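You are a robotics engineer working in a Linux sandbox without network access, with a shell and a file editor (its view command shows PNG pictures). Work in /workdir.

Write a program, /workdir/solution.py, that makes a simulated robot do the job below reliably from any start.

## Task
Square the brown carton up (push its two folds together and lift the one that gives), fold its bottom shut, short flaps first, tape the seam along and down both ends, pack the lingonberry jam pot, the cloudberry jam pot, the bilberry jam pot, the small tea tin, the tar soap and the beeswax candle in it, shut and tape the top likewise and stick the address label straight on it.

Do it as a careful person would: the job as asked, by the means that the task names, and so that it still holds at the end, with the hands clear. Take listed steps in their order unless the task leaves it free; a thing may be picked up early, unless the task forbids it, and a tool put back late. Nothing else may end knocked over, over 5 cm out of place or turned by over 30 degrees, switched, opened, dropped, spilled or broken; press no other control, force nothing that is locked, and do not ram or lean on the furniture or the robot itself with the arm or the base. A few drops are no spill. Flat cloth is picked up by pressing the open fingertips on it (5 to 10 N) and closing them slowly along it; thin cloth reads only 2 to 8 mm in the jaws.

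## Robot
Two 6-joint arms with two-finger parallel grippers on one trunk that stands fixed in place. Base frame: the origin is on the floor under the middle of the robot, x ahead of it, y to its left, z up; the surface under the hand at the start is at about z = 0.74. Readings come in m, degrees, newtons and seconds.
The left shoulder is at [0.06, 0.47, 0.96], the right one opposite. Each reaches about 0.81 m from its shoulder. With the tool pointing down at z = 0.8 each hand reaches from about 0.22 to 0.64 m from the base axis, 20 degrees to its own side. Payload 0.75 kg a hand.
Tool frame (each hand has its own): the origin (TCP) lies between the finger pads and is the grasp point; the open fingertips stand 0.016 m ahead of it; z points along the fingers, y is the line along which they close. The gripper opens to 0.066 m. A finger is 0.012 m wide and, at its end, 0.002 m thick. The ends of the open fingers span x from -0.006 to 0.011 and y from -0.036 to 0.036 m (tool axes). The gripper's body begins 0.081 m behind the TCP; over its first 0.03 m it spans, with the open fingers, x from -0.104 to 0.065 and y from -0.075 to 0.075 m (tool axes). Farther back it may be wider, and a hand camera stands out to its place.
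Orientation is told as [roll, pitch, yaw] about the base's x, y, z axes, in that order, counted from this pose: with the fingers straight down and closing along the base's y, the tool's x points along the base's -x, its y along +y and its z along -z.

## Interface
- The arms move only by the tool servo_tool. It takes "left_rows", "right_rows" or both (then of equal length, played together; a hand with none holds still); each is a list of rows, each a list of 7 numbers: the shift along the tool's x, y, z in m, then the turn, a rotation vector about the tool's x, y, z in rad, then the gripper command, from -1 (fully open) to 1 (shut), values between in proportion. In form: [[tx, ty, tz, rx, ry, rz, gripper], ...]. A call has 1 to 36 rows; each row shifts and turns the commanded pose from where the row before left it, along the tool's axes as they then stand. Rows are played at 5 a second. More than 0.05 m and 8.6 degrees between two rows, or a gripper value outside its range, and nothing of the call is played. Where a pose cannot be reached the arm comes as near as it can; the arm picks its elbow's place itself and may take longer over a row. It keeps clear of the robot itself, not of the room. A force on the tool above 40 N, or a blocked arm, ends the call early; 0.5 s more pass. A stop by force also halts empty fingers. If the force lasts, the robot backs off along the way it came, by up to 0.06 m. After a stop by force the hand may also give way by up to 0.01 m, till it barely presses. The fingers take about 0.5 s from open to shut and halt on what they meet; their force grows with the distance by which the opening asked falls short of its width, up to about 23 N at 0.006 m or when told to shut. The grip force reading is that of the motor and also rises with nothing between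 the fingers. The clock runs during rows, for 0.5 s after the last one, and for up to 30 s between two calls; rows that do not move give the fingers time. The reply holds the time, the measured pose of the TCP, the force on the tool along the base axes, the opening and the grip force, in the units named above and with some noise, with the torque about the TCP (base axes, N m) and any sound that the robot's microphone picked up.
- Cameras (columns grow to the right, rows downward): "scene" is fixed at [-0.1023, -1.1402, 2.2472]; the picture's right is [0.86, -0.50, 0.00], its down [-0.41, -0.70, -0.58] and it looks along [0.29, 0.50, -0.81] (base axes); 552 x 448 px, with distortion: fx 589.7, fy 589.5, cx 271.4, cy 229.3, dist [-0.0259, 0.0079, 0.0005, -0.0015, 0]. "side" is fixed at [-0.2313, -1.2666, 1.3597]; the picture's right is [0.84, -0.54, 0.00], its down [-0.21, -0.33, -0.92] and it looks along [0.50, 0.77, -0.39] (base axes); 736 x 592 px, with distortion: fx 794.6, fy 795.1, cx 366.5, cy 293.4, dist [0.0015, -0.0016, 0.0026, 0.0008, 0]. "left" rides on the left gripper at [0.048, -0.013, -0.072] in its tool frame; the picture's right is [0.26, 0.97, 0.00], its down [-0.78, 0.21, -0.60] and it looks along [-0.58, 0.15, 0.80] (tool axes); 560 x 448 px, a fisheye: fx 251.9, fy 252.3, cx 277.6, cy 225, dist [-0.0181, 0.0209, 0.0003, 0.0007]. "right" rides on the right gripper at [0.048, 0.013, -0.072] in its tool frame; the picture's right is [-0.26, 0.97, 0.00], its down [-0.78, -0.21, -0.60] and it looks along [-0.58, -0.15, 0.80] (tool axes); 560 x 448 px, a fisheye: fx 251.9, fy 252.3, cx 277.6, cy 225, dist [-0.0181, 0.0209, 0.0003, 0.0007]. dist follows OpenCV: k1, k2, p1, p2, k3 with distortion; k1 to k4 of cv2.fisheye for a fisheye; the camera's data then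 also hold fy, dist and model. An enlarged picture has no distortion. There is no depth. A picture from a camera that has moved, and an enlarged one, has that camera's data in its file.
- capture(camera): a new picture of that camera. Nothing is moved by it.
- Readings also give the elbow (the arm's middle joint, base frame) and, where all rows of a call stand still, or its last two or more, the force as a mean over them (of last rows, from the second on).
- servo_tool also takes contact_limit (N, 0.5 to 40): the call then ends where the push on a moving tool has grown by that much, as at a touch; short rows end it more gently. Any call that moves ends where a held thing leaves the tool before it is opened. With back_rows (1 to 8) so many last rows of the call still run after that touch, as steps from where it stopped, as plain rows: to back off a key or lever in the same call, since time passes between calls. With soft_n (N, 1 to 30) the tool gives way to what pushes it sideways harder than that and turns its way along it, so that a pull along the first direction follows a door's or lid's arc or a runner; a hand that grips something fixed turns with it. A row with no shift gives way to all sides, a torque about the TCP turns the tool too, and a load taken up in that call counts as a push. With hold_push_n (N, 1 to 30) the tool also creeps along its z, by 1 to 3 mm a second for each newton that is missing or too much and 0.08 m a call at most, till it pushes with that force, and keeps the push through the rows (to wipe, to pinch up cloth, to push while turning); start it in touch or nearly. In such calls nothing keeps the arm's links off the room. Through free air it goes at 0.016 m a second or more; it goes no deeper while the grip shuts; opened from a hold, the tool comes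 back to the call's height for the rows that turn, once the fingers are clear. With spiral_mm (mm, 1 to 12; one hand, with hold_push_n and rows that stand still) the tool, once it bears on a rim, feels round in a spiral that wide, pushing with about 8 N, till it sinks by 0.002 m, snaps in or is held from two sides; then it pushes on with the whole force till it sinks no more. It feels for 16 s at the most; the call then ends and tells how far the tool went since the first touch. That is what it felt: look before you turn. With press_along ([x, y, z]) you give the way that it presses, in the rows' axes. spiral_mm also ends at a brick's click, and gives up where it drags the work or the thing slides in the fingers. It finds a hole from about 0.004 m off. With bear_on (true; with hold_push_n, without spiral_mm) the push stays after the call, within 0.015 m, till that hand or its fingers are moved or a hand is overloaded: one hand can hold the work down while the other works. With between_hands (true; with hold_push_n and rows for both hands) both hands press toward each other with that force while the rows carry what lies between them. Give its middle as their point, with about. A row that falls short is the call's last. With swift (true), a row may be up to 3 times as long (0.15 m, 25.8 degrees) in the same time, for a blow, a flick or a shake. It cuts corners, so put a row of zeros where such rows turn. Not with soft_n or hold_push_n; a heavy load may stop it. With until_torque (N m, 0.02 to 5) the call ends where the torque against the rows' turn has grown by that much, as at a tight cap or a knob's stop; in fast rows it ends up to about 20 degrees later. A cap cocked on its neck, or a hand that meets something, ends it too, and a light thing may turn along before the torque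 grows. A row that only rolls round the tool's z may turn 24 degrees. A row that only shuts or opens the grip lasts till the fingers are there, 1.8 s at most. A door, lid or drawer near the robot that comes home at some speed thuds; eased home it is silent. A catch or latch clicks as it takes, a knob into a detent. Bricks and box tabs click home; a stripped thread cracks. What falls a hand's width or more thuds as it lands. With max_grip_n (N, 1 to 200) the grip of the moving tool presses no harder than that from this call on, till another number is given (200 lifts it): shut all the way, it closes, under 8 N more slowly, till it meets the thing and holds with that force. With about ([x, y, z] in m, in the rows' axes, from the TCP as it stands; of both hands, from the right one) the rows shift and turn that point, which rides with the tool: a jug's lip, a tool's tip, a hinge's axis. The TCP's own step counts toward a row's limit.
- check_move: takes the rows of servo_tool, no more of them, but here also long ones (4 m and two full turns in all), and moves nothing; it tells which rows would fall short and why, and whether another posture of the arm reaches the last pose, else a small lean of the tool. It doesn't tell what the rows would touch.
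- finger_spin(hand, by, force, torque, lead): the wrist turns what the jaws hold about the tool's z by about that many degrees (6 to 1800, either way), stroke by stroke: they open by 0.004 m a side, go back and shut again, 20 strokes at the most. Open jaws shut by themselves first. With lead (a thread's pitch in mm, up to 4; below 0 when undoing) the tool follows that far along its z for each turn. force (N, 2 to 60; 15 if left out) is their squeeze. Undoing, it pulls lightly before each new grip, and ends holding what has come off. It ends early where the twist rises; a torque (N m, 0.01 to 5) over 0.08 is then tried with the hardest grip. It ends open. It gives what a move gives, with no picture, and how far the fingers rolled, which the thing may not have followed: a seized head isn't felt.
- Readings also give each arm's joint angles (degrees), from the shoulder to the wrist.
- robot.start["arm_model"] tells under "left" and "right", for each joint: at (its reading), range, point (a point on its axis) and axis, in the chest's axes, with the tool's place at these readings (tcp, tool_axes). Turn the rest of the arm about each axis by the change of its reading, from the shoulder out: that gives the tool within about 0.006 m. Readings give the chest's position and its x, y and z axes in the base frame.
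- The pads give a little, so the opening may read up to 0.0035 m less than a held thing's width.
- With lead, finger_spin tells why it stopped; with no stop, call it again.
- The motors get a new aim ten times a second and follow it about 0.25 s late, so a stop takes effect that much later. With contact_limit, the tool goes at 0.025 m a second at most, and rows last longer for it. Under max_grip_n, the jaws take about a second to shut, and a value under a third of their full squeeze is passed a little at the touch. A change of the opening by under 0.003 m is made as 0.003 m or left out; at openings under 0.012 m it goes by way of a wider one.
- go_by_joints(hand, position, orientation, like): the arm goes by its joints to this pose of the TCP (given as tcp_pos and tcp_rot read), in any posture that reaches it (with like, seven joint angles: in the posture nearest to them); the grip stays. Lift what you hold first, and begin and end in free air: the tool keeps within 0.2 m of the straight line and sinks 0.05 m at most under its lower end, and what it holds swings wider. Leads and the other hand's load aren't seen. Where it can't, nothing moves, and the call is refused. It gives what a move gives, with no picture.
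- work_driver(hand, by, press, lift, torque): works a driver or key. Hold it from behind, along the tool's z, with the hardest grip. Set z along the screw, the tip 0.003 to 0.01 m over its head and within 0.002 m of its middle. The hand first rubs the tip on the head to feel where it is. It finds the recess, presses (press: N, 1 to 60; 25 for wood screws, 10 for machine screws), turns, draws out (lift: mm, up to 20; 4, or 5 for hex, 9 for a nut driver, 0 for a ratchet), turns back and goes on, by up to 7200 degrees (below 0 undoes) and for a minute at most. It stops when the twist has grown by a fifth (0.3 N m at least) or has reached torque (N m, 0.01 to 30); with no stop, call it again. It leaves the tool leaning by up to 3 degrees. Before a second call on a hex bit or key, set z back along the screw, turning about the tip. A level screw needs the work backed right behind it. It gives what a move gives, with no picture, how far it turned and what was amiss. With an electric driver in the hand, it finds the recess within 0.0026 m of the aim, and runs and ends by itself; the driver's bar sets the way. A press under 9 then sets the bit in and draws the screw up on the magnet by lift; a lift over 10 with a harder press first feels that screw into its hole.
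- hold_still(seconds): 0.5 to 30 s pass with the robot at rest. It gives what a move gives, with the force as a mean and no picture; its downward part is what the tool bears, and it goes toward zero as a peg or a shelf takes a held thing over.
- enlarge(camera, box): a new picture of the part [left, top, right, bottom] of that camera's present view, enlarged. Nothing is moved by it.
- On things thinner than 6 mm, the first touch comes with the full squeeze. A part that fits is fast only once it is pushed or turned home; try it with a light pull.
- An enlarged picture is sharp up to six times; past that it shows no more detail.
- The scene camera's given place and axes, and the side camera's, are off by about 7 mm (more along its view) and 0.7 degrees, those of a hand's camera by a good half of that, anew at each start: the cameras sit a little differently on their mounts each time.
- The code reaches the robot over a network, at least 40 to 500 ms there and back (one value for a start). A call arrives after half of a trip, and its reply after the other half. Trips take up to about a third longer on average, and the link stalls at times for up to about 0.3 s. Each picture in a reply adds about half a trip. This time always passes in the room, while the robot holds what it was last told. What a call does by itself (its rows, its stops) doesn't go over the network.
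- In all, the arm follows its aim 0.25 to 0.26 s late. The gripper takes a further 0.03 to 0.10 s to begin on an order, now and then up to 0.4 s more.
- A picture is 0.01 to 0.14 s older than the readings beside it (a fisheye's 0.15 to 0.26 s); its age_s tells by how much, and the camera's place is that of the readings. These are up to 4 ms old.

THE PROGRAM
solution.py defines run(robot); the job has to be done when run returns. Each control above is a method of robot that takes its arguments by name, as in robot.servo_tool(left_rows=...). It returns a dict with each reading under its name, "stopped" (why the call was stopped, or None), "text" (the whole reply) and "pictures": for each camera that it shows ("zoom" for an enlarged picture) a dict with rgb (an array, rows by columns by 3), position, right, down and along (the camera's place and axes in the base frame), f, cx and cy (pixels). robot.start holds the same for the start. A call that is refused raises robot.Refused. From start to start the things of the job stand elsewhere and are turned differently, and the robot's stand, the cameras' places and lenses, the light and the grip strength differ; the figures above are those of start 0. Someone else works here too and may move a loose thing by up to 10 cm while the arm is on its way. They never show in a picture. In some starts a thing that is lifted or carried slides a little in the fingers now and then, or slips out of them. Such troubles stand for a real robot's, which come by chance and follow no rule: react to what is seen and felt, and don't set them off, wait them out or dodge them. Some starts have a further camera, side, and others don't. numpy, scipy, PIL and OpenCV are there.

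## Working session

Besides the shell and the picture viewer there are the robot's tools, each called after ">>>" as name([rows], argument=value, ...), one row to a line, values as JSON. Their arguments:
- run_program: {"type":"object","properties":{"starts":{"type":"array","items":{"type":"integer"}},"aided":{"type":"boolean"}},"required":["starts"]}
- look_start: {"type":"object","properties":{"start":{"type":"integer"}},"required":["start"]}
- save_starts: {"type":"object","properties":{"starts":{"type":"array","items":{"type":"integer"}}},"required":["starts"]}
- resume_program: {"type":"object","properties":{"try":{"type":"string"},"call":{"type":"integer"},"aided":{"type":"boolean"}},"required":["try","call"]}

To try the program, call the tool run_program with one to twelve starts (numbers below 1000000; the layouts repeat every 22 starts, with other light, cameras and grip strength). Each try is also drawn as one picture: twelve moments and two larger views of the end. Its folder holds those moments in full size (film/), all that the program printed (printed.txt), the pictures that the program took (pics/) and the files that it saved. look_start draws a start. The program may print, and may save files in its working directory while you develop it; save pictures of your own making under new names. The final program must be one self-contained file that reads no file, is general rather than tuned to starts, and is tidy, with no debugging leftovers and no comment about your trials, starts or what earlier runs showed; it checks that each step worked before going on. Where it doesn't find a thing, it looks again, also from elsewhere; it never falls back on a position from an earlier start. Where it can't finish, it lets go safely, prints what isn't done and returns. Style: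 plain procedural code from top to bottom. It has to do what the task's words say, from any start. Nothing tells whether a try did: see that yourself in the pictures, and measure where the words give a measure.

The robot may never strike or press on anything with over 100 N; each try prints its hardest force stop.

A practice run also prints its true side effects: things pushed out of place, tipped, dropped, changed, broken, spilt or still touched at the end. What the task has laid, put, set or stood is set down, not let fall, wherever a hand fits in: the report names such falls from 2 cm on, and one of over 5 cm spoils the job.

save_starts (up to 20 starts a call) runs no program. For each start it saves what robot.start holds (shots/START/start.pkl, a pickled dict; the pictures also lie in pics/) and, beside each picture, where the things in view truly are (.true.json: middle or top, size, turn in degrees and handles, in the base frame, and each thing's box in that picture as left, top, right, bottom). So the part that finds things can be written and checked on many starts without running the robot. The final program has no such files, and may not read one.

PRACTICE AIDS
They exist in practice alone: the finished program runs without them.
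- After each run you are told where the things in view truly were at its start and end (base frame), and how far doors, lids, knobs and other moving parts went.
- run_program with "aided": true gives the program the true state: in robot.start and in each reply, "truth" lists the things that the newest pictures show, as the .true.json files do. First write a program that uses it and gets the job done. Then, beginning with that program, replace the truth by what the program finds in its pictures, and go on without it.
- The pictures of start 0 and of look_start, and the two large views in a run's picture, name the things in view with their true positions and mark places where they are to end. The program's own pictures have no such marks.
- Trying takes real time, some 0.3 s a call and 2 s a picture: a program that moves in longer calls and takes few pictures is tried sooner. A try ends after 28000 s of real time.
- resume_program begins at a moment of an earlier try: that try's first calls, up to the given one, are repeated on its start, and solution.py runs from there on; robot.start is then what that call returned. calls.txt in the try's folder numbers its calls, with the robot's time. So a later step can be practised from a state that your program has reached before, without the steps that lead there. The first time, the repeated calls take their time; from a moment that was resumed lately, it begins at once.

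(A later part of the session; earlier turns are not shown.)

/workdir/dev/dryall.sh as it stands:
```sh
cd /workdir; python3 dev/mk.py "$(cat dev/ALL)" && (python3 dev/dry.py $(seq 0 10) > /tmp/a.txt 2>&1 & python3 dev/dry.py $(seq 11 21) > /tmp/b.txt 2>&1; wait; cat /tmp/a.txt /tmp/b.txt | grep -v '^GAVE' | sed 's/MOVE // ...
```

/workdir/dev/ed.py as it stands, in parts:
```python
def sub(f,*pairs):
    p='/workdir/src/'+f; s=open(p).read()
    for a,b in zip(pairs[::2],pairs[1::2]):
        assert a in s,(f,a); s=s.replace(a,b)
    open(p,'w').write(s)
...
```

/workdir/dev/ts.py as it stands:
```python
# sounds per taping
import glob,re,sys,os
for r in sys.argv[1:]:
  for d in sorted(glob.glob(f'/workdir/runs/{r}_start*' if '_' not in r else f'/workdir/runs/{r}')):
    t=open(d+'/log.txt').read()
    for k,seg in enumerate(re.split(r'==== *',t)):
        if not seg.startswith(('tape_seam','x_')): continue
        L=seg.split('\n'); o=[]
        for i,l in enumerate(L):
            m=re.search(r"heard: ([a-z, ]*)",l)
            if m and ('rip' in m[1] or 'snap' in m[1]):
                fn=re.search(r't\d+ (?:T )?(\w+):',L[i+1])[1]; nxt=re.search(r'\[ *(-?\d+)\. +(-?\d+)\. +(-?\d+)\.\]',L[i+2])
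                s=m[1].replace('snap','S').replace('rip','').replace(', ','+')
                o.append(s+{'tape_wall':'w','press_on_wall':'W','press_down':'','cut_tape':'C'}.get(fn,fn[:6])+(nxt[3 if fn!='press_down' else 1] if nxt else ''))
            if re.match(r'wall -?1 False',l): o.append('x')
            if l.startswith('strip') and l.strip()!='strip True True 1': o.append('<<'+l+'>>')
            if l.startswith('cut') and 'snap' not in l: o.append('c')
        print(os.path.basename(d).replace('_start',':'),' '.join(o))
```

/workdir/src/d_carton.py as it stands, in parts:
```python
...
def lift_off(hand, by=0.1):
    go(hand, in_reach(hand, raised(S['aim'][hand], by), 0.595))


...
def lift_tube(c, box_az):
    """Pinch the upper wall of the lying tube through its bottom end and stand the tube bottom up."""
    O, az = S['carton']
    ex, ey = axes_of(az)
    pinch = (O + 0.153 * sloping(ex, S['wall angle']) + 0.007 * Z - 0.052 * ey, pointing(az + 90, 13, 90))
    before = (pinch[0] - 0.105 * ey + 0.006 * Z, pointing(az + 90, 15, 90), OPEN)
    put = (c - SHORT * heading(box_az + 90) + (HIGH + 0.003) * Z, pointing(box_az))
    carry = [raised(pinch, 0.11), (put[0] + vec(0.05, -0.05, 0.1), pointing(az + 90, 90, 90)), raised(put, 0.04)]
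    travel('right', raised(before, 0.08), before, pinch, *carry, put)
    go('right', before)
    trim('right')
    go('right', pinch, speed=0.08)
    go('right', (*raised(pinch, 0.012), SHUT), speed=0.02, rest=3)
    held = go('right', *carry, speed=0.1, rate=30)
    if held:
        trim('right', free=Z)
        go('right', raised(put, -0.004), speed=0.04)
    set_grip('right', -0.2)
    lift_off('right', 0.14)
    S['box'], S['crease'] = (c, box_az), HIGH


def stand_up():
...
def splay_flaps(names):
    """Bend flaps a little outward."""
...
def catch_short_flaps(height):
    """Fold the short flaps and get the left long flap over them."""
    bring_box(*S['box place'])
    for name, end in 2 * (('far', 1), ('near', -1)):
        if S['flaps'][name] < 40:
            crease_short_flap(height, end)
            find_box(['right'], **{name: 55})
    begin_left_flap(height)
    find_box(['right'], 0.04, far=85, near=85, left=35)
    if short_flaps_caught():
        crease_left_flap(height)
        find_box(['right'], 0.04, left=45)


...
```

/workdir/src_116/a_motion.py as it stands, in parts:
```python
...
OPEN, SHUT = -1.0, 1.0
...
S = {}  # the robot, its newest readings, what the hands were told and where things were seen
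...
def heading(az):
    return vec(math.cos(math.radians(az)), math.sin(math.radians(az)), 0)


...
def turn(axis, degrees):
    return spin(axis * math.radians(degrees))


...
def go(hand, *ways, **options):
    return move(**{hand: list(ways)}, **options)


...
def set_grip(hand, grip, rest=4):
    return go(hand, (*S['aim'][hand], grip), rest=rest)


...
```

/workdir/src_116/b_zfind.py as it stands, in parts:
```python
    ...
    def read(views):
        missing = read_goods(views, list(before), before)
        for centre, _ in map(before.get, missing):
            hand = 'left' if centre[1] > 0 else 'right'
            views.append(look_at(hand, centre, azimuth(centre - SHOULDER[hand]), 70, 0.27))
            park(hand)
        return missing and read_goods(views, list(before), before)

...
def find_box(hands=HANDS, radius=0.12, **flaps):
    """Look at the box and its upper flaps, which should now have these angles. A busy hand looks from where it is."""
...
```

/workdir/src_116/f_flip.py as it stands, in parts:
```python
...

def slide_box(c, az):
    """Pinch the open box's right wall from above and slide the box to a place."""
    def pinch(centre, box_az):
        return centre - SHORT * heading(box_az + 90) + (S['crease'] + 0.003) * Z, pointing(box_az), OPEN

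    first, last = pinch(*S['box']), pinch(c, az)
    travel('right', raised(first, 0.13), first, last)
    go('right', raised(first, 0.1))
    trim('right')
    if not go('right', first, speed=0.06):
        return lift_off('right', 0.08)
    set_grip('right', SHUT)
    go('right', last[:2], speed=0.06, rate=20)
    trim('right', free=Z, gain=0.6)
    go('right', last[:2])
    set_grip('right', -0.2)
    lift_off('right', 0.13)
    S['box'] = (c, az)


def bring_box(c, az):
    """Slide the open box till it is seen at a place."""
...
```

```bash
cd /workdir && cat > /tmp/e2.py <<'EOF'
exec(open('/workdir/dev/ed.py').read())
sub('f_flip.py', '''    set_grip('right', -0.2)
    lift_off('right', 0.13)
''', '''    set_grip('right', -0.2)
    if not S['goods']:
        bend_flap_out(az)
    lift_off('right', 0.13)
''')
sub('f_flip.py', '''def slide_box(c, az):
''', '''def bend_flap_out(az):
    """Sliding bends the pinched flap inward, where it would bar the short ones. The full box is heavy enough to bend it back."""
    crease, R = S['aim']['right']
    upright, bent, eased = [(crease + T @ (0.024 * Z), T @ R) for T in (turn(heading(az), a) for a in (0, 14, 2))]
    go('right', upright)
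    set_grip('right', SHUT)
    go('right', bent, rate=15, rest=4)
    go('right', eased, rate=15)
    set_grip('right', -0.2)


def slide_box(c, az):
''')
sub('d_carton.py', '''            find_box(['right'], **{name: 55})
''', '''            find_box(['right'], **{name: 55})
        if S['flaps'][name] < 25:  # a long flap leans into its way
            splay_flaps(['left', 'right'])
            find_box()
            bring_box(*S['box place'])
''')
EOF
python3 /tmp/e2.py; bash dev/dryall.sh 2>&1 | tail -5; PEEK=roller python3 dev/mk.py "$(cat dev/ALL)"; cat dev/ALL
```

```text
17 cpu 6 M7 P2 | label plan ('left', (38, 35, 90)) |  661 t1369
18 cpu 7 M8 P1 | label plan ('left', (30, 0, 90)) |  648 t1355
19 cpu 8 M7 P2 | label plan ('left', (30, 35, 90)) |  662 t1380 12:06:29 | NEAR fix r place_carton
20 cpu 7 M8 P2 | label plan None | label plan ('right', (38, 0, 90)) |  682 t1397 12:06:36 | NEAR small r place_carton 0 | NEAR fix r lift_tube
21 cpu 6 M8 P1 | label plan None | label plan ('right', (38, 0, 90)) |  654 t1385
survey;clear_work_area;square_up;stand_up;shut_flaps;tape_seam;turn_over;pack;shut_top;tape_seam;stick_label
```

>>> run_program(starts=[106,110,114,119,121,122,128,129], aided=true)

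```text
start 106: the program ran to its end; ended at 925 s after 547 calls; force stops 0; side effects: none; picture: runs/123_start106/film.png
truly, at the start (base frame, m): lingonberry jam pot middle [0.42, 0.288, 0.771], turned 4.0 degrees; brown carton inside top [0.458, -0.125, 0.818], turned -90.0 degrees; cloudberry jam pot middle [0.563, 0.017, 0.771], turned -25.0 degrees; bilberry jam pot middle [0.456, 0.163, 0.771], turned 16.0 degrees; small tea tin middle [0.453, 0.034, 0.774], turned 106.0 degrees; tar soap middle [0.547, 0.107, 0.753], turned 64.0 degrees; beeswax candle middle [0.331, 0.109, 0.769], turned 136.0 degrees; address label middle [0.655, 0.13, 0.815], turned -90.0 degrees; brown carton left bottom flap middle [0.418, -0.095, 0.748], turned to 0.0 degrees (shut 90.0, open 0.0); brown carton front bottom flap middle [0.414, -0.125, 0.742], turned to 0.0 degrees (shut 90.0, open 0.0); brown carton back bottom flap middle [0.414, -0.275, 0.751], turned to 0.0 degrees (shut 90.0, open 0.0); brown carton left wall middle [0.5, -0.095, 0.748], turned to 2.0 degrees (shut 90.0, open 0.0); brown carton right bottom flap middle [0.417, -0.305, 0.744], turned to -0.0 degrees (shut 90.0, open 0.0); brown carton back wall middle [0.5, -0.275, 0.751], turned to 178.0 degrees (shut 90.0, open 0.0); brown carton right wall middle [0.5, -0.305, 0.744], turned to 2.0 degrees (shut 90.0, open 0.0); label feeder middle [0.681, 0.13, 0.777], turned -90.0 degrees
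truly, at the end (base frame, m): brown carton middle [0.332, -0.014, 0.864], turned -178.0 degrees; lingonberry jam pot middle [0.42, 0.288, 0.771], turned 4.0 degrees; brown carton inside top [0.336, -0.091, 0.906], turned -178.0 degrees; cloudberry jam pot middle [0.605, -0.647, 0.771], turned -40.0 degrees; bilberry jam pot middle [0.595, 0.281, 0.771], turned 31.0 degrees; small tea tin middle [0.662, 0.366, 0.774], turned 110.0 degrees; tar soap middle [0.516, 0.342, 0.762], turned 45.0 degrees; beeswax candle middle [0.484, -0.655, 0.769], turned 136.0 degrees; address label middle [0.655, 0.13, 0.815], turned -90.0 degrees; red tape gun middle [0.538, -0.546, 0.769], turned 15.0 degrees; brown carton back bottom flap middle [0.332, -0.138, 0.935], turned to 52.7 degrees (shut 90.0, open 0.0); brown carton back wall middle [0.333, -0.168, 0.864], turned to 92.2 degrees (shut 90.0, open 0.0); brown carton front bottom flap middle [0.334, -0.045, 0.935], turned to 52.7 degrees (shut 90.0, open 0.0); brown carton back top flap middle [0.333, -0.168, 0.778], turned to 0.5 degrees (shut 90.0, open 0.0); brown carton left bottom flap middle [0.401, -0.087, 0.909], turned to 88.7 degrees (shut 90.0, open 0.0); brown carton right bottom flap middle [0.264, -0.095, 0.909], turned to 88.7 degrees (shut 90.0, open 0.0)
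truly, parts that move: brown carton left bottom flap turns from 90 (shut) to 0 (open) degrees: 0 at the start, 0 to 105.8 on the way, 88.7 at the end; brown carton front bottom flap turns from 90 (shut) to 0 (open) degrees: 0 at the start, -0.9 to 90.3 on the way, 52.7 at the end; brown carton back bottom flap turns from 90 (shut) to 0 (open) degrees: 0 at the start, -5.4 to 90.3 on the way, 52.7 at the end; brown carton left wall turns from 90 (shut) to 0 (open) degrees: 2 at the start, 2 to 101.5 on the way, 87.8 at the end; brown carton right bottom flap turns from 90 (shut) to 0 (open) degrees: -0 at the start, -0.1 to 112 on the way, 88.7 at the end; brown carton back wall turns from 90 (shut) to 0 (open) degrees: 178 at the start, 45 to 178 on the way, 92.2 at the end; brown carton right wall turns from 90 (shut) to 0 (open) degrees: 2 at the start, 2 to 135 on the way, 87.8 at the end; brown carton right top flap turns from 90 (shut) to 0 (open) degrees: -0 at the start, -0 to -0 on the way, 0 at the end
GAVE UP tape_seam the tape does not take on an end wall

start 110: the program ran to its end; ended at 2038 s after 1121 calls; force stops 1, the hardest at 40 N; side effects: none; picture: runs/123_start110/film.png
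truly, at the start (base frame, m): brown carton middle [0.508, -0.404, 0.742], turned -84.0 degrees; lingonberry jam pot middle [0.489, -0.037, 0.771], turned 61.0 degrees; brown carton inside top [0.466, -0.408, 0.818], turned -84.0 degrees; cloudberry jam pot middle [0.441, 0.077, 0.771], turned 95.0 degrees; bilberry jam pot middle [0.554, -0.177, 0.771], turned 4.0 degrees; small tea tin middle [0.429, -0.203, 0.774], turned 118.0 degrees; tar soap middle [0.326, 0.108, 0.753], turned 143.0 degrees; beeswax candle middle [0.387, -0.046, 0.769], turned 60.0 degrees; address label middle [0.599, -0.046, 0.815], turned -94.0 degrees; brown carton left bottom flap middle [0.423, -0.383, 0.748], turned to 0.0 degrees (shut 90.0, open 0.0); brown carton front bottom flap middle [0.422, -0.413, 0.742], turned to 0.0 degrees (shut 90.0, open 0.0); brown carton left wall middle [0.505, -0.374, 0.748], turned to 2.0 degrees (shut 90.0, open 0.0); brown carton back bottom flap middle [0.437, -0.562, 0.751], turned to 0.0 degrees (shut 90.0, open 0.0); brown carton right bottom flap middle [0.444, -0.592, 0.744], turned to -0.0 degrees (shut 90.0, open 0.0); brown carton back wall middle [0.523, -0.553, 0.751], turned to 178.0 degrees (shut 90.0, open 0.0); brown carton left top flap middle [0.587, -0.366, 0.748], turned to 0.0 degrees (shut 90.0, open 0.0)
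truly, at the end (base frame, m): brown carton middle [0.367, -0.185, 0.79], turned 1.0 degrees; lingonberry jam pot middle [0.442, -0.298, 0.779], turned 26.0 degrees; brown carton inside top [0.368, -0.262, 0.748], turned 1.0 degrees; cloudberry jam pot middle [0.304, -0.296, 0.779], turned -39.0 degrees; bilberry jam pot middle [0.438, -0.23, 0.779], turned -160.0 degrees; small tea tin middle [0.294, -0.233, 0.781], turned 48.0 degrees; tar soap middle [0.37, -0.228, 0.756], turned 90.0 degrees; beeswax candle middle [0.37, -0.292, 0.772], turned 131.0 degrees; address label middle [0.366, -0.263, 0.84], turned -89.0 degrees; brown carton back top flap middle [0.375, -0.301, 0.838], turned to 90.3 degrees (shut 90.0, open 0.0); brown carton back wall middle [0.376, -0.339, 0.79], turned to 92.5 degrees (shut 90.0, open 0.0); brown carton left top flap middle [0.303, -0.262, 0.834], turned to 90.0 degrees (shut 90.0, open 0.0); brown carton right top flap middle [0.44, -0.262, 0.834], turned to 90.0 degrees (shut 90.0, open 0.0); brown carton front top flap middle [0.368, -0.223, 0.838], turned to 90.2 degrees (shut 90.0, open 0.0); brown carton left wall middle [0.265, -0.264, 0.79], turned to 87.5 degrees (shut 90.0, open 0.0); brown carton back bottom flap middle [0.375, -0.301, 0.742], turned to 90.0 degrees (shut 90.0, open 0.0)
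truly, parts that move: brown carton left bottom flap turns from 90 (shut) to 0 (open) degrees: 0 at the start, 0 to 104.7 on the way, 89.7 at the end; brown carton front bottom flap turns from 90 (shut) to 0 (open) degrees: 0 at the start, -2.8 to 90.3 on the way, 90 at the end; brown carton left wall turns from 90 (shut) to 0 (open) degrees: 2 at the start, 2 to 133.2 on the way, 87.5 at the end; brown carton back bottom flap turns from 90 (shut) to 0 (open) degrees: 0 at the start, -4.7 to 90.3 on the way, 90 at the end; brown carton right bottom flap turns from 90 (shut) to 0 (open) degrees: -0 at the start, -0 to 109.2 on the way, 89.7 at the end; brown carton back wall turns from 90 (shut) to 0 (open) degrees: 178 at the start, 46.9 to 178 on the way, 92.5 at the end; brown carton left top flap turns from 90 (shut) to 0 (open) degrees: 0 at the start, 0 to 107.3 on the way, 90 at the end; brown carton back top flap turns from 90 (shut) to 0 (open) degrees: 0 at the start, -7.3 to 90.3 on the way, 90.3 at the end

start 114: the program ran to its end; ended at 991 s after 478 calls; force stops 12, the hardest at 59 N; side effects: none; picture: runs/123_start114/film.png
truly, at the start (base frame, m): brown carton middle [0.429, -0.24, 0.742], turned -86.0 degrees; lingonberry jam pot middle [0.429, 0.048, 0.771], turned 14.0 degrees; brown carton inside top [0.387, -0.243, 0.818], turned -86.0 degrees; cloudberry jam pot middle [0.343, 0.161, 0.771], turned -66.0 degrees; bilberry jam pot middle [0.479, 0.16, 0.771], turned 138.0 degrees; small tea tin middle [0.445, 0.278, 0.774], turned 19.0 degrees; tar soap middle [0.314, 0.086, 0.753], turned -7.0 degrees; beeswax candle middle [0.415, -0.06, 0.769], turned -37.0 degrees; address label middle [0.545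, 0.032, 0.815], turned -110.0 degrees; brown carton left bottom flap middle [0.345, -0.215, 0.748], turned to 0.0 degrees (shut 90.0, open 0.0); brown carton front bottom flap middle [0.343, -0.245, 0.742], turned to 0.0 degrees (shut 90.0, open 0.0); brown carton left wall middle [0.427, -0.21, 0.748], turned to 2.0 degrees (shut 90.0, open 0.0); brown carton back bottom flap middle [0.353, -0.395, 0.751], turned to 0.0 degrees (shut 90.0, open 0.0); brown carton left top flap middle [0.509, -0.205, 0.748], turned to 0.0 degrees (shut 90.0, open 0.0); label feeder middle [0.57, 0.023, 0.777], turned -110.0 degrees; brown carton back wall middle [0.439, -0.39, 0.751], turned to 178.0 degrees (shut 90.0, open 0.0)
truly, at the end (base frame, m): brown carton middle [0.38, -0.084, 0.864], turned 172.0 degrees; lingonberry jam pot middle [0.574, -0.716, 0.771], turned 43.0 degrees; brown carton inside top [0.369, -0.16, 0.906], turned 172.0 degrees; cloudberry jam pot middle [0.331, 0.234, 0.771], turned -79.0 degrees; bilberry jam pot middle [0.536, 0.182, 0.771], turned 123.0 degrees; small tea tin middle [0.445, 0.278, 0.774], turned 19.0 degrees; tar soap middle [0.439, -0.725, 0.753], turned 53.0 degrees; beeswax candle middle [0.31, -0.737, 0.769], turned -53.0 degrees; address label middle [0.545, 0.032, 0.815], turned -110.0 degrees; red tape gun middle [0.384, -0.372, 0.769], turned -178.0 degrees; brown carton back wall middle [0.351, -0.235, 0.864], turned to 92.6 degrees (shut 90.0, open 0.0); brown carton back bottom flap middle [0.357, -0.197, 0.912], turned to 90.3 degrees (shut 90.0, open 0.0); brown carton left bottom flap middle [0.434, -0.167, 0.908], turned to 90.0 degrees (shut 90.0, open 0.0); brown carton right bottom flap middle [0.297, -0.151, 0.908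], turned to 90.0 degrees (shut 90.0, open 0.0); brown carton back top flap middle [0.352, -0.231, 0.778], turned to 5.2 degrees (shut 90.0, open 0.0); brown carton left wall middle [0.471, -0.174, 0.864], turned to 87.4 degrees (shut 90.0, open 0.0)
truly, parts that move: brown carton left bottom flap turns from 90 (shut) to 0 (open) degrees: 0 at the start, 0 to 105.2 on the way, 90 at the end; brown carton front bottom flap turns from 90 (shut) to 0 (open) degrees: 0 at the start, -2.2 to 90.3 on the way, 90.3 at the end; brown carton left wall turns from 90 (shut) to 0 (open) degrees: 2 at the start, 2 to 100.5 on the way, 87.4 at the end; brown carton back bottom flap turns from 90 (shut) to 0 (open) degrees: 0 at the start, -4.6 to 90.3 on the way, 90.3 at the end; brown carton left top flap turns from 90 (shut) to 0 (open) degrees: 0 at the start, 0 to 0 on the way, 0 at the end; brown carton back wall turns from 90 (shut) to 0 (open) degrees: 178 at the start, 45 to 178 on the way, 92.6 at the end; brown carton right bottom flap turns from 90 (shut) to 0 (open) degrees: -0 at the start, -0 to 108.7 on the way, 90 at the end; brown carton right wall turns from 90 (shut) to 0 (open) degrees: 2 at the start, 2 to 135 on the way, 87.4 at the end
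GAVE UP turn_over the box does not turn over

start 119: the program ran to its end; ended at 1480 s after 798 calls; force stops 0; side effects: none; picture: runs/123_start119/film.png
truly, at the start (base frame, m): brown carton middle [0.448, -0.206, 0.742], turned -69.0 degrees; lingonberry jam pot middle [0.614, -0.046, 0.771], turned -141.0 degrees; brown carton inside top [0.409, -0.222, 0.818], turned -69.0 degrees; cloudberry jam pot middle [0.404, 0.085, 0.771], turned 140.0 degrees; bilberry jam pot middle [0.515, 0.242, 0.771], turned -14.0 degrees; small tea tin middle [0.416, 0.276, 0.774], turned -126.0 degrees; tar soap middle [0.399, -0.024, 0.753], turned -167.0 degrees; beeswax candle middle [0.315, 0.12, 0.769], turned 53.0 degrees; address label middle [0.643, 0.073, 0.815], turned -79.0 degrees; brown carton left bottom flap middle [0.36, -0.208, 0.748], turned to 0.0 degrees (shut 90.0, open 0.0); brown carton front bottom flap middle [0.367, -0.238, 0.742], turned to 0.0 degrees (shut 90.0, open 0.0); brown carton left wall middle [0.437, -0.178, 0.748], turned to 2.0 degrees (shut 90.0, open 0.0); brown carton back bottom flap middle [0.422, -0.377, 0.751], turned to 0.0 degrees (shut 90.0, open 0.0); brown carton left top flap middle [0.514, -0.148, 0.748], turned to 0.0 degrees (shut 90.0, open 0.0); brown carton back wall middle [0.502, -0.346, 0.751], turned to 178.0 degrees (shut 90.0, open 0.0); brown carton front top flap middle [0.528, -0.175, 0.742], turned to 0.0 degrees (shut 90.0, open 0.0)
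truly, at the end (base frame, m): brown carton middle [0.385, -0.026, 0.79], turned -5.0 degrees; lingonberry jam pot middle [0.44, -0.145, 0.779], turned 38.0 degrees; brown carton inside top [0.378, -0.103, 0.748], turned -5.0 degrees; cloudberry jam pot middle [0.305, -0.13, 0.779], turned 44.0 degrees; bilberry jam pot middle [0.449, -0.079, 0.779], turned 55.0 degrees; small tea tin middle [0.303, -0.071, 0.781], turned -50.0 degrees; tar soap middle [0.38, -0.072, 0.756], turned -95.0 degrees; beeswax candle middle [0.373, -0.137, 0.772], turned 78.0 degrees; address label middle [0.384, -0.102, 0.841], turned -94.0 degrees; red tape gun middle [0.511, -0.582, 0.769], turned -4.0 degrees; brown carton back wall middle [0.378, -0.18, 0.79], turned to 92.5 degrees (shut 90.0, open 0.0); brown carton back top flap middle [0.382, -0.142, 0.838], turned to 90.3 degrees (shut 90.0, open 0.0); brown carton right top flap middle [0.45, -0.11, 0.834], turned to 89.9 degrees (shut 90.0, open 0.0); brown carton left top flap middle [0.313, -0.096, 0.834], turned to 89.9 degrees (shut 90.0, open 0.0); brown carton front top flap middle [0.382, -0.064, 0.838], turned to 89.9 degrees (shut 90.0, open 0.0)
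truly, parts that move: brown carton left bottom flap turns from 90 (shut) to 0 (open) degrees: 0 at the start, 0 to 106.4 on the way, 89.7 at the end; brown carton front bottom flap turns from 90 (shut) to 0 (open) degrees: 0 at the start, -1.1 to 90.3 on the way, 90 at the end; brown carton left wall turns from 90 (shut) to 0 (open) degrees: 2 at the start, 2 to 100.9 on the way, 87.5 at the end; brown carton back bottom flap turns from 90 (shut) to 0 (open) degrees: 0 at the start, -5.6 to 90.3 on the way, 90 at the end; brown carton left top flap turns from 90 (shut) to 0 (open) degrees: 0 at the start, 0 to 108.8 on the way, 89.9 at the end; brown carton back wall turns from 90 (shut) to 0 (open) degrees: 178 at the start, 45 to 178 on the way, 92.5 at the end; brown carton front top flap turns from 90 (shut) to 0 (open) degrees: 0 at the start, -8.3 to 90.3 on the way, 89.9 at the end; brown carton right bottom flap turns from 90 (shut) to 0 (open) degrees: -0 at the start, -0 to 111.1 on the way, 89.7 at the end

start 121: the program ran to its end; ended at 1692 s after 958 calls; force stops 1, the hardest at 40 N; side effects: none; picture: runs/123_start121/film.png
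truly, at the start (base frame, m): brown carton middle [0.463, -0.125, 0.742], turned -96.0 degrees; lingonberry jam pot middle [0.582, 0.04, 0.771], turned -177.0 degrees; brown carton inside top [0.422, -0.121, 0.818], turned -96.0 degrees; cloudberry jam pot middle [0.36, 0.078, 0.771], turned 178.0 degrees; bilberry jam pot middle [0.352, 0.171, 0.771], turned 70.0 degrees; small tea tin middle [0.45, 0.185, 0.774], turned -1.0 degrees; tar soap middle [0.494, 0.282, 0.753], turned -86.0 degrees; beeswax candle middle [0.452, 0.042, 0.769], turned -46.0 degrees; address label middle [0.626, 0.159, 0.815], turned -93.0 degrees; brown carton left bottom flap middle [0.384, -0.087, 0.748], turned to 0.0 degrees (shut 90.0, open 0.0); brown carton front bottom flap middle [0.377, -0.117, 0.742], turned to 0.0 degrees (shut 90.0, open 0.0); brown carton back bottom flap middle [0.363, -0.266, 0.751], turned to 0.0 degrees (shut 90.0, open 0.0); brown carton left wall middle [0.466, -0.095, 0.748], turned to 2.0 degrees (shut 90.0, open 0.0); brown carton right bottom flap middle [0.364, -0.296, 0.744], turned to -0.0 degrees (shut 90.0, open 0.0); brown carton back wall middle [0.449, -0.274, 0.751], turned to 178.0 degrees (shut 90.0, open 0.0); brown carton right wall middle [0.446, -0.305, 0.744], turned to 2.0 degrees (shut 90.0, open 0.0)
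truly, at the end (base frame, m): brown carton middle [0.381, -0.027, 0.79], turned -5.0 degrees; lingonberry jam pot middle [0.435, -0.143, 0.779], turned 23.0 degrees; brown carton inside top [0.374, -0.104, 0.748], turned -5.0 degrees; cloudberry jam pot middle [0.3, -0.135, 0.779], turned 57.0 degrees; bilberry jam pot middle [0.443, -0.074, 0.779], turned 94.0 degrees; small tea tin middle [0.299, -0.066, 0.781], turned 75.0 degrees; tar soap middle [0.373, -0.071, 0.756], turned -95.0 degrees; beeswax candle middle [0.371, -0.134, 0.772], turned -5.0 degrees; address label middle [0.384, -0.106, 0.84], turned -95.0 degrees; red tape gun middle [0.509, -0.521, 0.769], turned -13.0 degrees; brown carton back wall middle [0.374, -0.181, 0.79], turned to 92.4 degrees (shut 90.0, open 0.0); brown carton back top flap middle [0.377, -0.143, 0.838], turned to 90.3 degrees (shut 90.0, open 0.0); brown carton right top flap middle [0.446, -0.111, 0.834], turned to 90.0 degrees (shut 90.0, open 0.0); brown carton left top flap middle [0.309, -0.097, 0.834], turned to 90.0 degrees (shut 90.0, open 0.0); label feeder middle [0.652, 0.158, 0.777], turned -93.0 degrees; brown carton front top flap middle [0.378, -0.065, 0.838], turned to 90.2 degrees (shut 90.0, open 0.0)
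truly, parts that move: brown carton left bottom flap turns from 90 (shut) to 0 (open) degrees: 0 at the start, 0 to 104.9 on the way, 89.7 at the end; brown carton front bottom flap turns from 90 (shut) to 0 (open) degrees: 0 at the start, -1.5 to 90.3 on the way, 90 at the end; brown carton back bottom flap turns from 90 (shut) to 0 (open) degrees: 0 at the start, -7.2 to 90.3 on the way, 90 at the end; brown carton left wall turns from 90 (shut) to 0 (open) degrees: 2 at the start, 2 to 98.7 on the way, 87.6 at the end; brown carton right bottom flap turns from 90 (shut) to 0 (open) degrees: -0 at the start, -0.1 to 111.3 on the way, 89.7 at the end; brown carton back wall turns from 90 (shut) to 0 (open) degrees: 178 at the start, 46.3 to 178 on the way, 92.4 at the end; brown carton right wall turns from 90 (shut) to 0 (open) degrees: 2 at the start, 2 to 133.7 on the way, 87.6 at the end; brown carton right top flap turns from 90 (shut) to 0 (open) degrees: -0 at the start, -0.1 to 101.9 on the way, 90 at the end

start 122: the program ran to its end; ended at 2236 s after 1189 calls; force stops 0; side effects: none; picture: runs/123_start122/film.png
truly, at the start (base frame, m): brown carton middle [0.496, -0.14, 0.742], turned -109.0 degrees; lingonberry jam pot middle [0.539, 0.046, 0.771], turned 123.0 degrees; brown carton inside top [0.456, -0.126, 0.818], turned -109.0 degrees; cloudberry jam pot middle [0.525, 0.288, 0.771], turned 69.0 degrees; bilberry jam pot middle [0.454, 0.052, 0.771], turned -130.0 degrees; small tea tin middle [0.648, 0.26, 0.774], turned -132.0 degrees; tar soap middle [0.534, 0.144, 0.753], turned 32.0 degrees; beeswax candle middle [0.381, 0.239, 0.769], turned 56.0 degrees; address label middle [0.655, 0.13, 0.815],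 turned -90.0 degrees; brown carton left bottom flap middle [0.428, -0.085, 0.748], turned to 0.0 degrees (shut 90.0, open 0.0); brown carton front bottom flap middle [0.415, -0.112, 0.742], turned to 0.0 degrees (shut 90.0, open 0.0); brown carton back bottom flap middle [0.365, -0.253, 0.751], turned to 0.0 degrees (shut 90.0, open 0.0); brown carton right bottom flap middle [0.359, -0.283, 0.744], turned to -0.0 degrees (shut 90.0, open 0.0); brown carton left wall middle [0.506, -0.112, 0.748], turned to 2.0 degrees (shut 90.0, open 0.0); brown carton back wall middle [0.447, -0.282, 0.751], turned to 178.0 degrees (shut 90.0, open 0.0); brown carton right wall middle [0.437, -0.31, 0.744], turned to 2.0 degrees (shut 90.0, open 0.0)
truly, at the end (base frame, m): brown carton middle [0.399, -0.023, 0.79], turned -7.0 degrees; lingonberry jam pot middle [0.452, -0.137, 0.779], turned 58.0 degrees; brown carton inside top [0.39, -0.1, 0.748], turned -7.0 degrees; cloudberry jam pot middle [0.319, -0.128, 0.779], turned -68.0 degrees; bilberry jam pot middle [0.461, -0.075, 0.779], turned 29.0 degrees; small tea tin middle [0.316, -0.06, 0.781], turned -90.0 degrees; tar soap middle [0.389, -0.067, 0.756], turned 83.0 degrees; beeswax candle middle [0.388, -0.135, 0.772], turned -30.0 degrees; address label middle [0.388, -0.095, 0.84], turned -96.0 degrees; red tape gun middle [0.561, -0.558, 0.769], turned 36.0 degrees; brown carton back wall middle [0.388, -0.177, 0.79], turned to 92.5 degrees (shut 90.0, open 0.0); brown carton back top flap middle [0.392, -0.139, 0.838], turned to 90.3 degrees (shut 90.0, open 0.0); brown carton right top flap middle [0.461, -0.109, 0.834], turned to 90.0 degrees (shut 90.0, open 0.0); brown carton front top flap middle [0.395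, -0.061, 0.838], turned to 90.3 degrees (shut 90.0, open 0.0); brown carton left top flap middle [0.325, -0.09, 0.834], turned to 90.0 degrees (shut 90.0, open 0.0)
truly, parts that move: brown carton left bottom flap turns from 90 (shut) to 0 (open) degrees: 0 at the start, 0 to 107.3 on the way, 89.7 at the end; brown carton front bottom flap turns from 90 (shut) to 0 (open) degrees: 0 at the start, -1.4 to 90.3 on the way, 90 at the end; brown carton back bottom flap turns from 90 (shut) to 0 (open) degrees: 0 at the start, -4.3 to 90.3 on the way, 90 at the end; brown carton right bottom flap turns from 90 (shut) to 0 (open) degrees: -0 at the start, -0.1 to 112.2 on the way, 89.7 at the end; brown carton left wall turns from 90 (shut) to 0 (open) degrees: 2 at the start, 2 to 100.8 on the way, 87.5 at the end; brown carton back wall turns from 90 (shut) to 0 (open) degrees: 178 at the start, 45 to 178 on the way, 92.5 at the end; brown carton right wall turns from 90 (shut) to 0 (open) degrees: 2 at the start, 2 to 135 on the way, 87.5 at the end; brown carton right top flap turns from 90 (shut) to 0 (open) degrees: -0 at the start, -0.1 to 103.4 on the way, 90 at the end

start 128: the program ran to its end; ended at 1805 s after 991 calls; force stops 1, the hardest at 40 N; side effects: none; picture: runs/123_start128/film.png
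truly, at the start (base frame, m): brown carton middle [0.5, -0.125, 0.742], turned -90.0 degrees; lingonberry jam pot middle [0.42, 0.288, 0.771], turned 4.0 degrees; brown carton inside top [0.458, -0.125, 0.818], turned -90.0 degrees; cloudberry jam pot middle [0.563, 0.017, 0.771], turned -25.0 degrees; bilberry jam pot middle [0.456, 0.163, 0.771], turned 16.0 degrees; small tea tin middle [0.453, 0.034, 0.774], turned 106.0 degrees; tar soap middle [0.547, 0.107, 0.753], turned 64.0 degrees; beeswax candle middle [0.331, 0.109, 0.769], turned 136.0 degrees; address label middle [0.655, 0.13, 0.815], turned -90.0 degrees; brown carton left bottom flap middle [0.418, -0.095, 0.748], turned to 0.0 degrees (shut 90.0, open 0.0); brown carton front bottom flap middle [0.414, -0.125, 0.742], turned to 0.0 degrees (shut 90.0, open 0.0); brown carton back bottom flap middle [0.414, -0.275, 0.751], turned to 0.0 degrees (shut 90.0, open 0.0); label feeder middle [0.681, 0.13, 0.777], turned -90.0 degrees; brown carton left wall middle [0.5, -0.095, 0.748], turned to 2.0 degrees (shut 90.0, open 0.0); brown carton right bottom flap middle [0.417, -0.305, 0.744], turned to -0.0 degrees (shut 90.0, open 0.0); brown carton back wall middle [0.5, -0.275, 0.751], turned to 178.0 degrees (shut 90.0, open 0.0)
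truly, at the end (base frame, m): brown carton middle [0.4, -0.017, 0.79], turned -5.0 degrees; lingonberry jam pot middle [0.457, -0.135, 0.779], turned -169.0 degrees; brown carton inside top [0.393, -0.094, 0.748], turned -5.0 degrees; cloudberry jam pot middle [0.323, -0.122, 0.779], turned -44.0 degrees; bilberry jam pot middle [0.452, -0.063, 0.771], turned -7.0 degrees; small tea tin middle [0.321, -0.058, 0.781], turned -140.0 degrees; tar soap middle [0.394, -0.058, 0.756], turned 86.0 degrees; beeswax candle middle [0.392, -0.13, 0.772], turned 116.0 degrees; address label middle [0.397, -0.093, 0.84], turned -95.0 degrees; red tape gun middle [0.536, -0.544, 0.769], turned 9.0 degrees; brown carton back wall middle [0.393, -0.171, 0.79], turned to 92.5 degrees (shut 90.0, open 0.0); brown carton back top flap middle [0.396, -0.133, 0.838], turned to 90.3 degrees (shut 90.0, open 0.0); brown carton front top flap middle [0.396, -0.055, 0.838], turned to 90.2 degrees (shut 90.0, open 0.0); brown carton right top flap middle [0.464, -0.101, 0.834], turned to 90.0 degrees (shut 90.0, open 0.0); brown carton left top flap middle [0.328, -0.087, 0.834], turned to 90.0 degrees (shut 90.0, open 0.0)
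truly, parts that move: brown carton left bottom flap turns from 90 (shut) to 0 (open) degrees: 0 at the start, 0 to 104.9 on the way, 89.7 at the end; brown carton front bottom flap turns from 90 (shut) to 0 (open) degrees: 0 at the start, 0 to 90.3 on the way, 90 at the end; brown carton back bottom flap turns from 90 (shut) to 0 (open) degrees: 0 at the start, -6.5 to 90.3 on the way, 90 at the end; brown carton left wall turns from 90 (shut) to 0 (open) degrees: 2 at the start, 2 to 97.8 on the way, 87.5 at the end; brown carton right bottom flap turns from 90 (shut) to 0 (open) degrees: -0 at the start, -0 to 108 on the way, 89.7 at the end; brown carton back wall turns from 90 (shut) to 0 (open) degrees: 178 at the start, 45.7 to 178 on the way, 92.5 at the end; brown carton right wall turns from 90 (shut) to 0 (open) degrees: 2 at the start, 2 to 134.3 on the way, 87.5 at the end; brown carton right top flap turns from 90 (shut) to 0 (open) degrees: -0 at the start, -0.1 to 101.3 on the way, 90 at the end

start 129: the program ran to its end; ended at 1708 s after 896 calls; force stops 0; side effects: none; picture: runs/123_start129/film.png
truly, at the start (base frame, m): brown carton middle [0.529, -0.319, 0.742], turned -105.0 degrees; lingonberry jam pot middle [0.477, -0.13, 0.771], turned -88.0 degrees; brown carton inside top [0.489, -0.308, 0.818], turned -105.0 degrees; cloudberry jam pot middle [0.302, 0.094, 0.771], turned -23.0 degrees; bilberry jam pot middle [0.36, -0.067, 0.771], turned -125.0 degrees; small tea tin middle [0.446, 0.027, 0.774], turned 123.0 degrees; tar soap middle [0.271, -0.003, 0.753], turned 175.0 degrees; beeswax candle middle [0.581, 0.095, 0.769], turned 163.0 degrees; address label middle [0.573, -0.021, 0.815], turned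 -95.0 degrees; brown carton left bottom flap middle [0.458, -0.268, 0.748], turned to 0.0 degrees (shut 90.0, open 0.0); label feeder middle [0.599, -0.023, 0.777], turned -95.0 degrees; brown carton front bottom flap middle [0.446, -0.296, 0.742], turned to 0.0 degrees (shut 90.0, open 0.0); brown carton back bottom flap middle [0.407, -0.441, 0.751], turned to 0.0 degrees (shut 90.0, open 0.0); brown carton left wall middle [0.537, -0.29, 0.748], turned to 2.0 degrees (shut 90.0, open 0.0); brown carton right bottom flap middle [0.403, -0.471, 0.744], turned to -0.0 degrees (shut 90.0, open 0.0); brown carton back wall middle [0.49, -0.464, 0.751], turned to 178.0 degrees (shut 90.0, open 0.0)
truly, at the end (base frame, m): brown carton middle [0.379, -0.03, 0.79], turned -5.0 degrees; lingonberry jam pot middle [0.446, -0.151, 0.779], turned 113.0 degrees; cloudberry jam pot middle [0.306, -0.127, 0.779], turned 44.0 degrees; bilberry jam pot middle [0.45, -0.085, 0.779], turned -51.0 degrees; small tea tin middle [0.304, -0.067, 0.781], turned -49.0 degrees; tar soap middle [0.378, -0.074, 0.756], turned -94.0 degrees; beeswax candle middle [0.372, -0.138, 0.772], turned 22.0 degrees; address label middle [0.37, -0.107, 0.84], turned -95.0 degrees; brown carton back wall middle [0.372, -0.184, 0.79], turned to 92.4 degrees (shut 90.0, open 0.0); brown carton back top flap middle [0.376, -0.145, 0.838], turned to 90.3 degrees (shut 90.0, open 0.0); red tape gun middle [0.49, -0.705, 0.769], turned 13.0 degrees; brown carton right top flap middle [0.444, -0.114, 0.834], turned to 90.0 degrees (shut 90.0, open 0.0); brown carton left top flap middle [0.308, -0.1, 0.834], turned to 90.0 degrees (shut 90.0, open 0.0); brown carton front top flap middle [0.376, -0.068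, 0.838], turned to 90.0 degrees (shut 90.0, open 0.0)
truly, parts that move: brown carton left bottom flap turns from 90 (shut) to 0 (open) degrees: 0 at the start, 0 to 105.9 on the way, 89.7 at the end; brown carton front bottom flap turns from 90 (shut) to 0 (open) degrees: 0 at the start, -1.1 to 90.3 on the way, 90 at the end; brown carton back bottom flap turns from 90 (shut) to 0 (open) degrees: 0 at the start, -6.3 to 90.3 on the way, 90 at the end; brown carton left wall turns from 90 (shut) to 0 (open) degrees: 2 at the start, 2 to 135 on the way, 87.6 at the end; brown carton right bottom flap turns from 90 (shut) to 0 (open) degrees: -0 at the start, -0.1 to 110 on the way, 89.7 at the end; brown carton back wall turns from 90 (shut) to 0 (open) degrees: 178 at the start, 45 to 178 on the way, 92.4 at the end; brown carton back top flap turns from 90 (shut) to 0 (open) degrees: 0 at the start, -8.8 to 90.3 on the way, 90.3 at the end; brown carton right wall turns from 90 (shut) to 0 (open) degrees: 2 at the start, 2 to 90.4 on the way, 87.6 at the end
```

```bash
cd /workdir; python3 dev/ts.py 123; for s in 106 110 114 119 121 122 128 129; do echo "== $s"; grep -E "^strip|^wall |!!" runs/123_start$s/log.txt | cut -c1-100 | tr '\n' ';' | cut -c1-900; echo; done
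```

```text
123:106 x x x x x x x
123:110 W roll_o roll_o roll_o  63 50 22 10 -3 -26 -39 -62 -72 -99 x W x x SC <<strip True False 1>> W W  78 65 37 23 11 -14 -26 -44 -60 -86 -100 W roll_o SC
123:110 W roll_o roll_o S+ 66 39 26 13 -12 -24 -47 -60 -83 -96 x S+W S+roll_o roll_o SC <<strip True True 4>> W roll_o W  68 38 25 13 -14 -26 -38 -59 -71 -98 -110 W roll_o S+roll_o SC <<strip True True 2>>
123:114 W roll_o roll_o roll_o 84 64 50 24 11 -2 -25 -39 -61 -73 -98 W roll_o SC
123:119 x W roll_o roll_o 81 61 47 22 10 -3 -26 -39 -63 -77 -89 W roll_o SC
123:119 W roll_o roll_o roll_o  61 36 23 10 -16 -28 -51 -63 -88 -100 W roll_o roll_o SC
123:121 W roll_o roll_o roll_o 85 65 52 24 11 -0 -25 -47 -58 -70 -95 W roll_o SC
123:121 W roll_o roll_o roll_o 86 69 55 42 28 2 -10 -34 -45 -69 -82 -116 x W S+roll_o roll_o SC <<strip True True 2>> W roll_o roll_o roll_o  68 53 40 15 1 -12 -37 -49 -73 -85 -115 W roll_o S+roll_o C SC <<strip True True 2>>
123:122 x x x W roll_o roll_o Ssettle W 71 50 33 19 5 -21 -32 -55 -67 -80 -105 S+W roll_o SC <<strip True True 3>> W roll_o roll_o roll_o lay_st 66 49 19 7 -8 -22 -46 -57 -81 -94 -118 W roll_o SC
123:122 x W roll_o roll_o lay_st 62 43 31 3 -11 -24 -47 -58 -84 -95 -119 W roll_o S+roll_o C SC <<strip True True 2>> W roll_o roll_o roll_o 71 53 38 22 8 -18 -30 -41 -64 -78 -101 -112 W roll_o S+roll_o C SC <<strip True True 2>>
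123:128 W roll_o roll_o roll_o lay_st  79 53 41 28 2 -11 -24 -44 -67 -81 -94 W roll_o SC
123:128 W roll_o roll_o S+87 70 56 42 18 3 -8 -34 -45 -58 -80 -93 x W S+roll_o roll_o SC <<strip True True 3>> W roll_o W 70 65 37 20 7 -6 -20 -45 -57 -79 -92 -125 W roll_o S+roll_o SC <<strip True True 2>>
123:129 W roll_o roll_o roll_o 85 55 39 28 12 -11 -23 -47 -61 -84 -95 W roll_o SC
123:129 W roll_o roll_o roll_o  69 54 42 16 1 -21 -33 -57 -70 -82 -105 W roll_o S+roll_o +SC <<strip True True 2>> W roll_o roll_o roll_o  69 54 28 16 1 -24 -33 -58 -70 -94 -106 W roll_o S+roll_o C SC <<strip True True 2>>
== 106
wall 1 False 8 0;wall 1 False 8 0.032;wall 1 False 8 0.06;wall 1 False 8 0.004;wall 1 False 8 0.036;wall 1 False 8 0.004;wall 1 False 8 0.05;

== 110
[210] !! ['stopped in row 4 (right hand): the force on the tool passed its limit at 40 N (the readin;[307] !! ['heard: rip'];wall 1 True 8 0;[309] !! ['heard: rip'];[312] !! ['heard: rip'];[318] !! ['heard: rip'];wall at -0.02153158414142904 0.012192503874648063;[323] !! ['heard: rip'];[329] !! ['heard: rip'];[330] !! ['heard: rip'];[332] !! ['heard: rip'];[338] !! ['heard: rip'];[339] !! ['heard: rip'];[341] !! ['heard: rip'];[342] !! ['heard: rip'];[344] !! ['heard: rip'];[345] !! ['heard: rip'];[347] !! ['heard: rip'];wall -1 False 61 0;[394] !! ['heard: rip'];wall -1 True 61 0.032;wall -1 False 61 0;wall -1 False 61 0.032;[459] !! ['heard: snap'];strip True False 1;[478] !! ['heard: rip'];wall 1 True 8 0;[507] !! ['heard: rip'];wall 1 True 8 0;wall at 0.003306735016999532 0.016152335086790263;[512] !! ['heard: rip'];[517] !! ['heard: rip'];[518] !! ['heard: rip'];[520] !! ['heard: ri

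== 114
[37] !! ['stopped in row 6 (left hand): the held thing left the tool; the commanded pose is now the ;[299] !! ['heard: rip'];wall 1 True 8 0;[303] !! ['heard: rip'];[306] !! ['heard: rip'];[310] !! ['heard: rip'];wall at -0.003179140916669862 0.01013153477292416;[320] !! ['heard: rip'];[324] !! ['heard: rip'];[325] !! ['heard: rip'];[327] !! ['heard: rip'];[333] !! ['heard: rip'];[334] !! ['heard: rip'];[336] !! ['heard: rip'];[337] !! ['heard: rip'];[339] !! ['heard: rip'];[340] !! ['heard: rip'];[342] !! ['heard: rip'];[362] !! ['heard: rip'];wall -1 True 61 0;[366] !! ['heard: rip'];[374] !! ['heard: snap'];strip True True 1;[378] !! ['heard: thud', 'stopped in row 6 (right hand): the held thing left the tool; the commanded;[398] !! ['stopped in row 3 (right hand): the force on the tool passed its limit at 49 N (the readin;[399] !! ['stopped in row 6 (right hand): the force on the too

== 119
wall 1 False 8 0;[290] !! ['heard: rip'];wall 1 True 8 0.032;[300] !! ['heard: rip'];[306] !! ['heard: rip'];wall at -0.013764121235702767 0.002340618379786117;[314] !! ['heard: rip'];[318] !! ['heard: rip'];[319] !! ['heard: rip'];[321] !! ['heard: rip'];[327] !! ['heard: rip'];[328] !! ['heard: rip'];[330] !! ['heard: rip'];[331] !! ['heard: rip'];[333] !! ['heard: rip'];[334] !! ['heard: rip'];[335] !! ['heard: rip'];[355] !! ['heard: rip'];wall -1 True 61 0;[359] !! ['heard: rip'];[367] !! ['heard: snap'];strip True True 1;[674] !! ['heard: rip'];wall 1 True 8 0;[678] !! ['heard: rip'];[682] !! ['heard: rip'];[687] !! ['heard: rip'];wall at -0.004287521263031266 0.01134452438169912;[692] !! ['heard: rip'];[698] !! ['heard: rip'];[700] !! ['heard: rip'];[701] !! ['heard: rip'];[707] !! ['heard: rip'];[709] !! ['heard: rip'];[710] !! ['heard: rip'];[712] !! ['heard: rip'];[713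] !! ['he

== 121
[224] !! ['stopped in row 4 (right hand): the force on the tool passed its limit at 40 N (the readin;[318] !! ['heard: rip'];wall 1 True 8 0;[321] !! ['heard: rip'];[325] !! ['heard: rip'];[330] !! ['heard: rip'];wall at -0.008391731714027253 0.01118703256601477;[338] !! ['heard: rip'];[342] !! ['heard: rip'];[343] !! ['heard: rip'];[345] !! ['heard: rip'];[351] !! ['heard: rip'];[352] !! ['heard: rip'];[354] !! ['heard: rip'];[356] !! ['heard: rip'];[357] !! ['heard: rip'];[358] !! ['heard: rip'];[360] !! ['heard: rip'];[383] !! ['heard: rip'];wall -1 True 61 0;[385] !! ['heard: rip'];[395] !! ['heard: snap'];strip True True 1;[714] !! ['heard: rip'];wall 1 True 8 0;[719] !! ['heard: rip'];[724] !! ['heard: rip'];[727] !! ['heard: rip'];wall at -0.0074674413019439195 0.010054684237646123;[734] !! ['heard: rip'];[738] !! ['heard: rip'];[739] !! ['heard: rip'];[740] !! ['heard: rip'];[741

== 122
wall 1 False 8 0;wall 1 False 8 0.032;wall 1 False 8 0.06;[377] !! ['heard: rip'];wall 1 True 8 0.004;[380] !! ['heard: rip'];[385] !! ['heard: rip'];[391] !! ['heard: snap'];[406] !! ['heard: rip'];wall 1 True 8 0;wall at -0.027337024328897577 0.02492197773860044;[424] !! ['heard: rip'];[428] !! ['heard: rip'];[429] !! ['heard: rip'];[430] !! ['heard: rip'];[436] !! ['heard: rip'];[438] !! ['heard: rip'];[439] !! ['heard: rip'];[441] !! ['heard: rip'];[442] !! ['heard: rip'];[443] !! ['heard: rip'];[445] !! ['heard: rip'];[464] !! ['heard: snap, rip'];wall -1 True 61 0;[468] !! ['heard: rip'];[476] !! ['heard: snap'];strip True True 3;[496] !! ['heard: rip'];wall 1 True 8 0;[499] !! ['heard: rip'];[503] !! ['heard: rip'];[508] !! ['heard: rip'];wall at -0.013568582118472214 0.011455945895351897;[510] !! ['heard: rip'];[524] !! ['heard: rip'];[528] !! ['heard: rip'];[530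] !! ['heard: rip

== 128
[218] !! ['stopped in row 4 (right hand): the force on the tool passed its limit at 40 N (the readin;[315] !! ['heard: rip'];wall 1 True 8 0;[319] !! ['heard: rip'];[323] !! ['heard: rip'];[326] !! ['heard: rip'];wall at -0.014942757762804335 0.010744160907829127;[328] !! ['heard: rip'];[331] !! ['heard: rip'];[336] !! ['heard: rip'];[338] !! ['heard: rip'];[339] !! ['heard: rip'];[340] !! ['heard: rip'];[347] !! ['heard: rip'];[348] !! ['heard: rip'];[349] !! ['heard: rip'];[351] !! ['heard: rip'];[353] !! ['heard: rip'];[354] !! ['heard: rip'];[355] !! ['heard: rip'];[377] !! ['heard: rip'];wall -1 True 61 0;[380] !! ['heard: rip'];[389] !! ['heard: snap'];strip True True 1;[725] !! ['heard: rip'];wall 1 True 8 0;[732] !! ['heard: rip'];[735] !! ['heard: rip'];wall at -0.008825522124286944 0.0076509608268943985;[742] !! ['heard: snap, rip'];[746] !! ['heard: rip'];[747] !! ['heard: rip

== 129
[219] !! ["right hand out of reach, approached as far as the arm can: row 1 (row 1: the arm can't ta;[299] !! ['heard: rip'];wall 1 True 8 0;[303] !! ['heard: rip'];[307] !! ['heard: rip'];[311] !! ['heard: rip'];wall at -0.008587899007007418 0.011869487426364645;[322] !! ['heard: rip'];[327] !! ['heard: rip'];[328] !! ['heard: rip'];[329] !! ['heard: rip'];[335] !! ['heard: rip'];[337] !! ['heard: rip'];[338] !! ['heard: rip'];[340] !! ['heard: rip'];[341] !! ['heard: rip'];[343] !! ['heard: rip'];[344] !! ['heard: rip'];[363] !! ['heard: rip'];wall -1 True 61 0;[367] !! ['heard: rip'];[375] !! ['heard: snap'];strip True True 1;[474] !! ['stopped in row 4 (right hand): the held thing left the tool; the commanded pose is now th;[681] !! ['heard: rip'];wall 1 True 8 0;[685] !! ['heard: rip'];[690] !! ['heard: rip'];[693] !! ['heard: rip'];wall at -0.0060167987906291215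 0.01132340626947627
```

```bash
cd /workdir && cat dev/tv.sh; bash dev/tv.sh runs/123_start106 | cut -c1-150 | head -70
```

```text
awk '/==== *(x_|tape_seam)/{n=1} /==== *(turn_over|stick_label)/{n=0} n==1' $1/log.txt | grep -E '^====|^VAR|^MODE|^wall|ROLLER|SLIDE.*(rip|snap)|END|top found|^cut|GAVE|stopped|snap|rror' | sed -E 's/ box .*//; s/ +/ /g; s/\. / /g; s/\.\]/]/g; s/\[ /[/g; s/ROLLER true/T/; s/heard: //; s/lean //; s/tilt //; s/yaw //; s/ read / /' | cut -c1-60 | tr '\n' '|' | sed 's/|====/\n====/g'; echo
==== tape_seam 326 t625 12:23:07| T [149 21 -34] 10 102 -9 [149 10 -36]| T [122 21 -34] 8 102 -10 [93 13 -32]| T [122 -13 -33] 6 102 -11 [87 -23 -31]|
==== end 547 t925 12:32:29|
```

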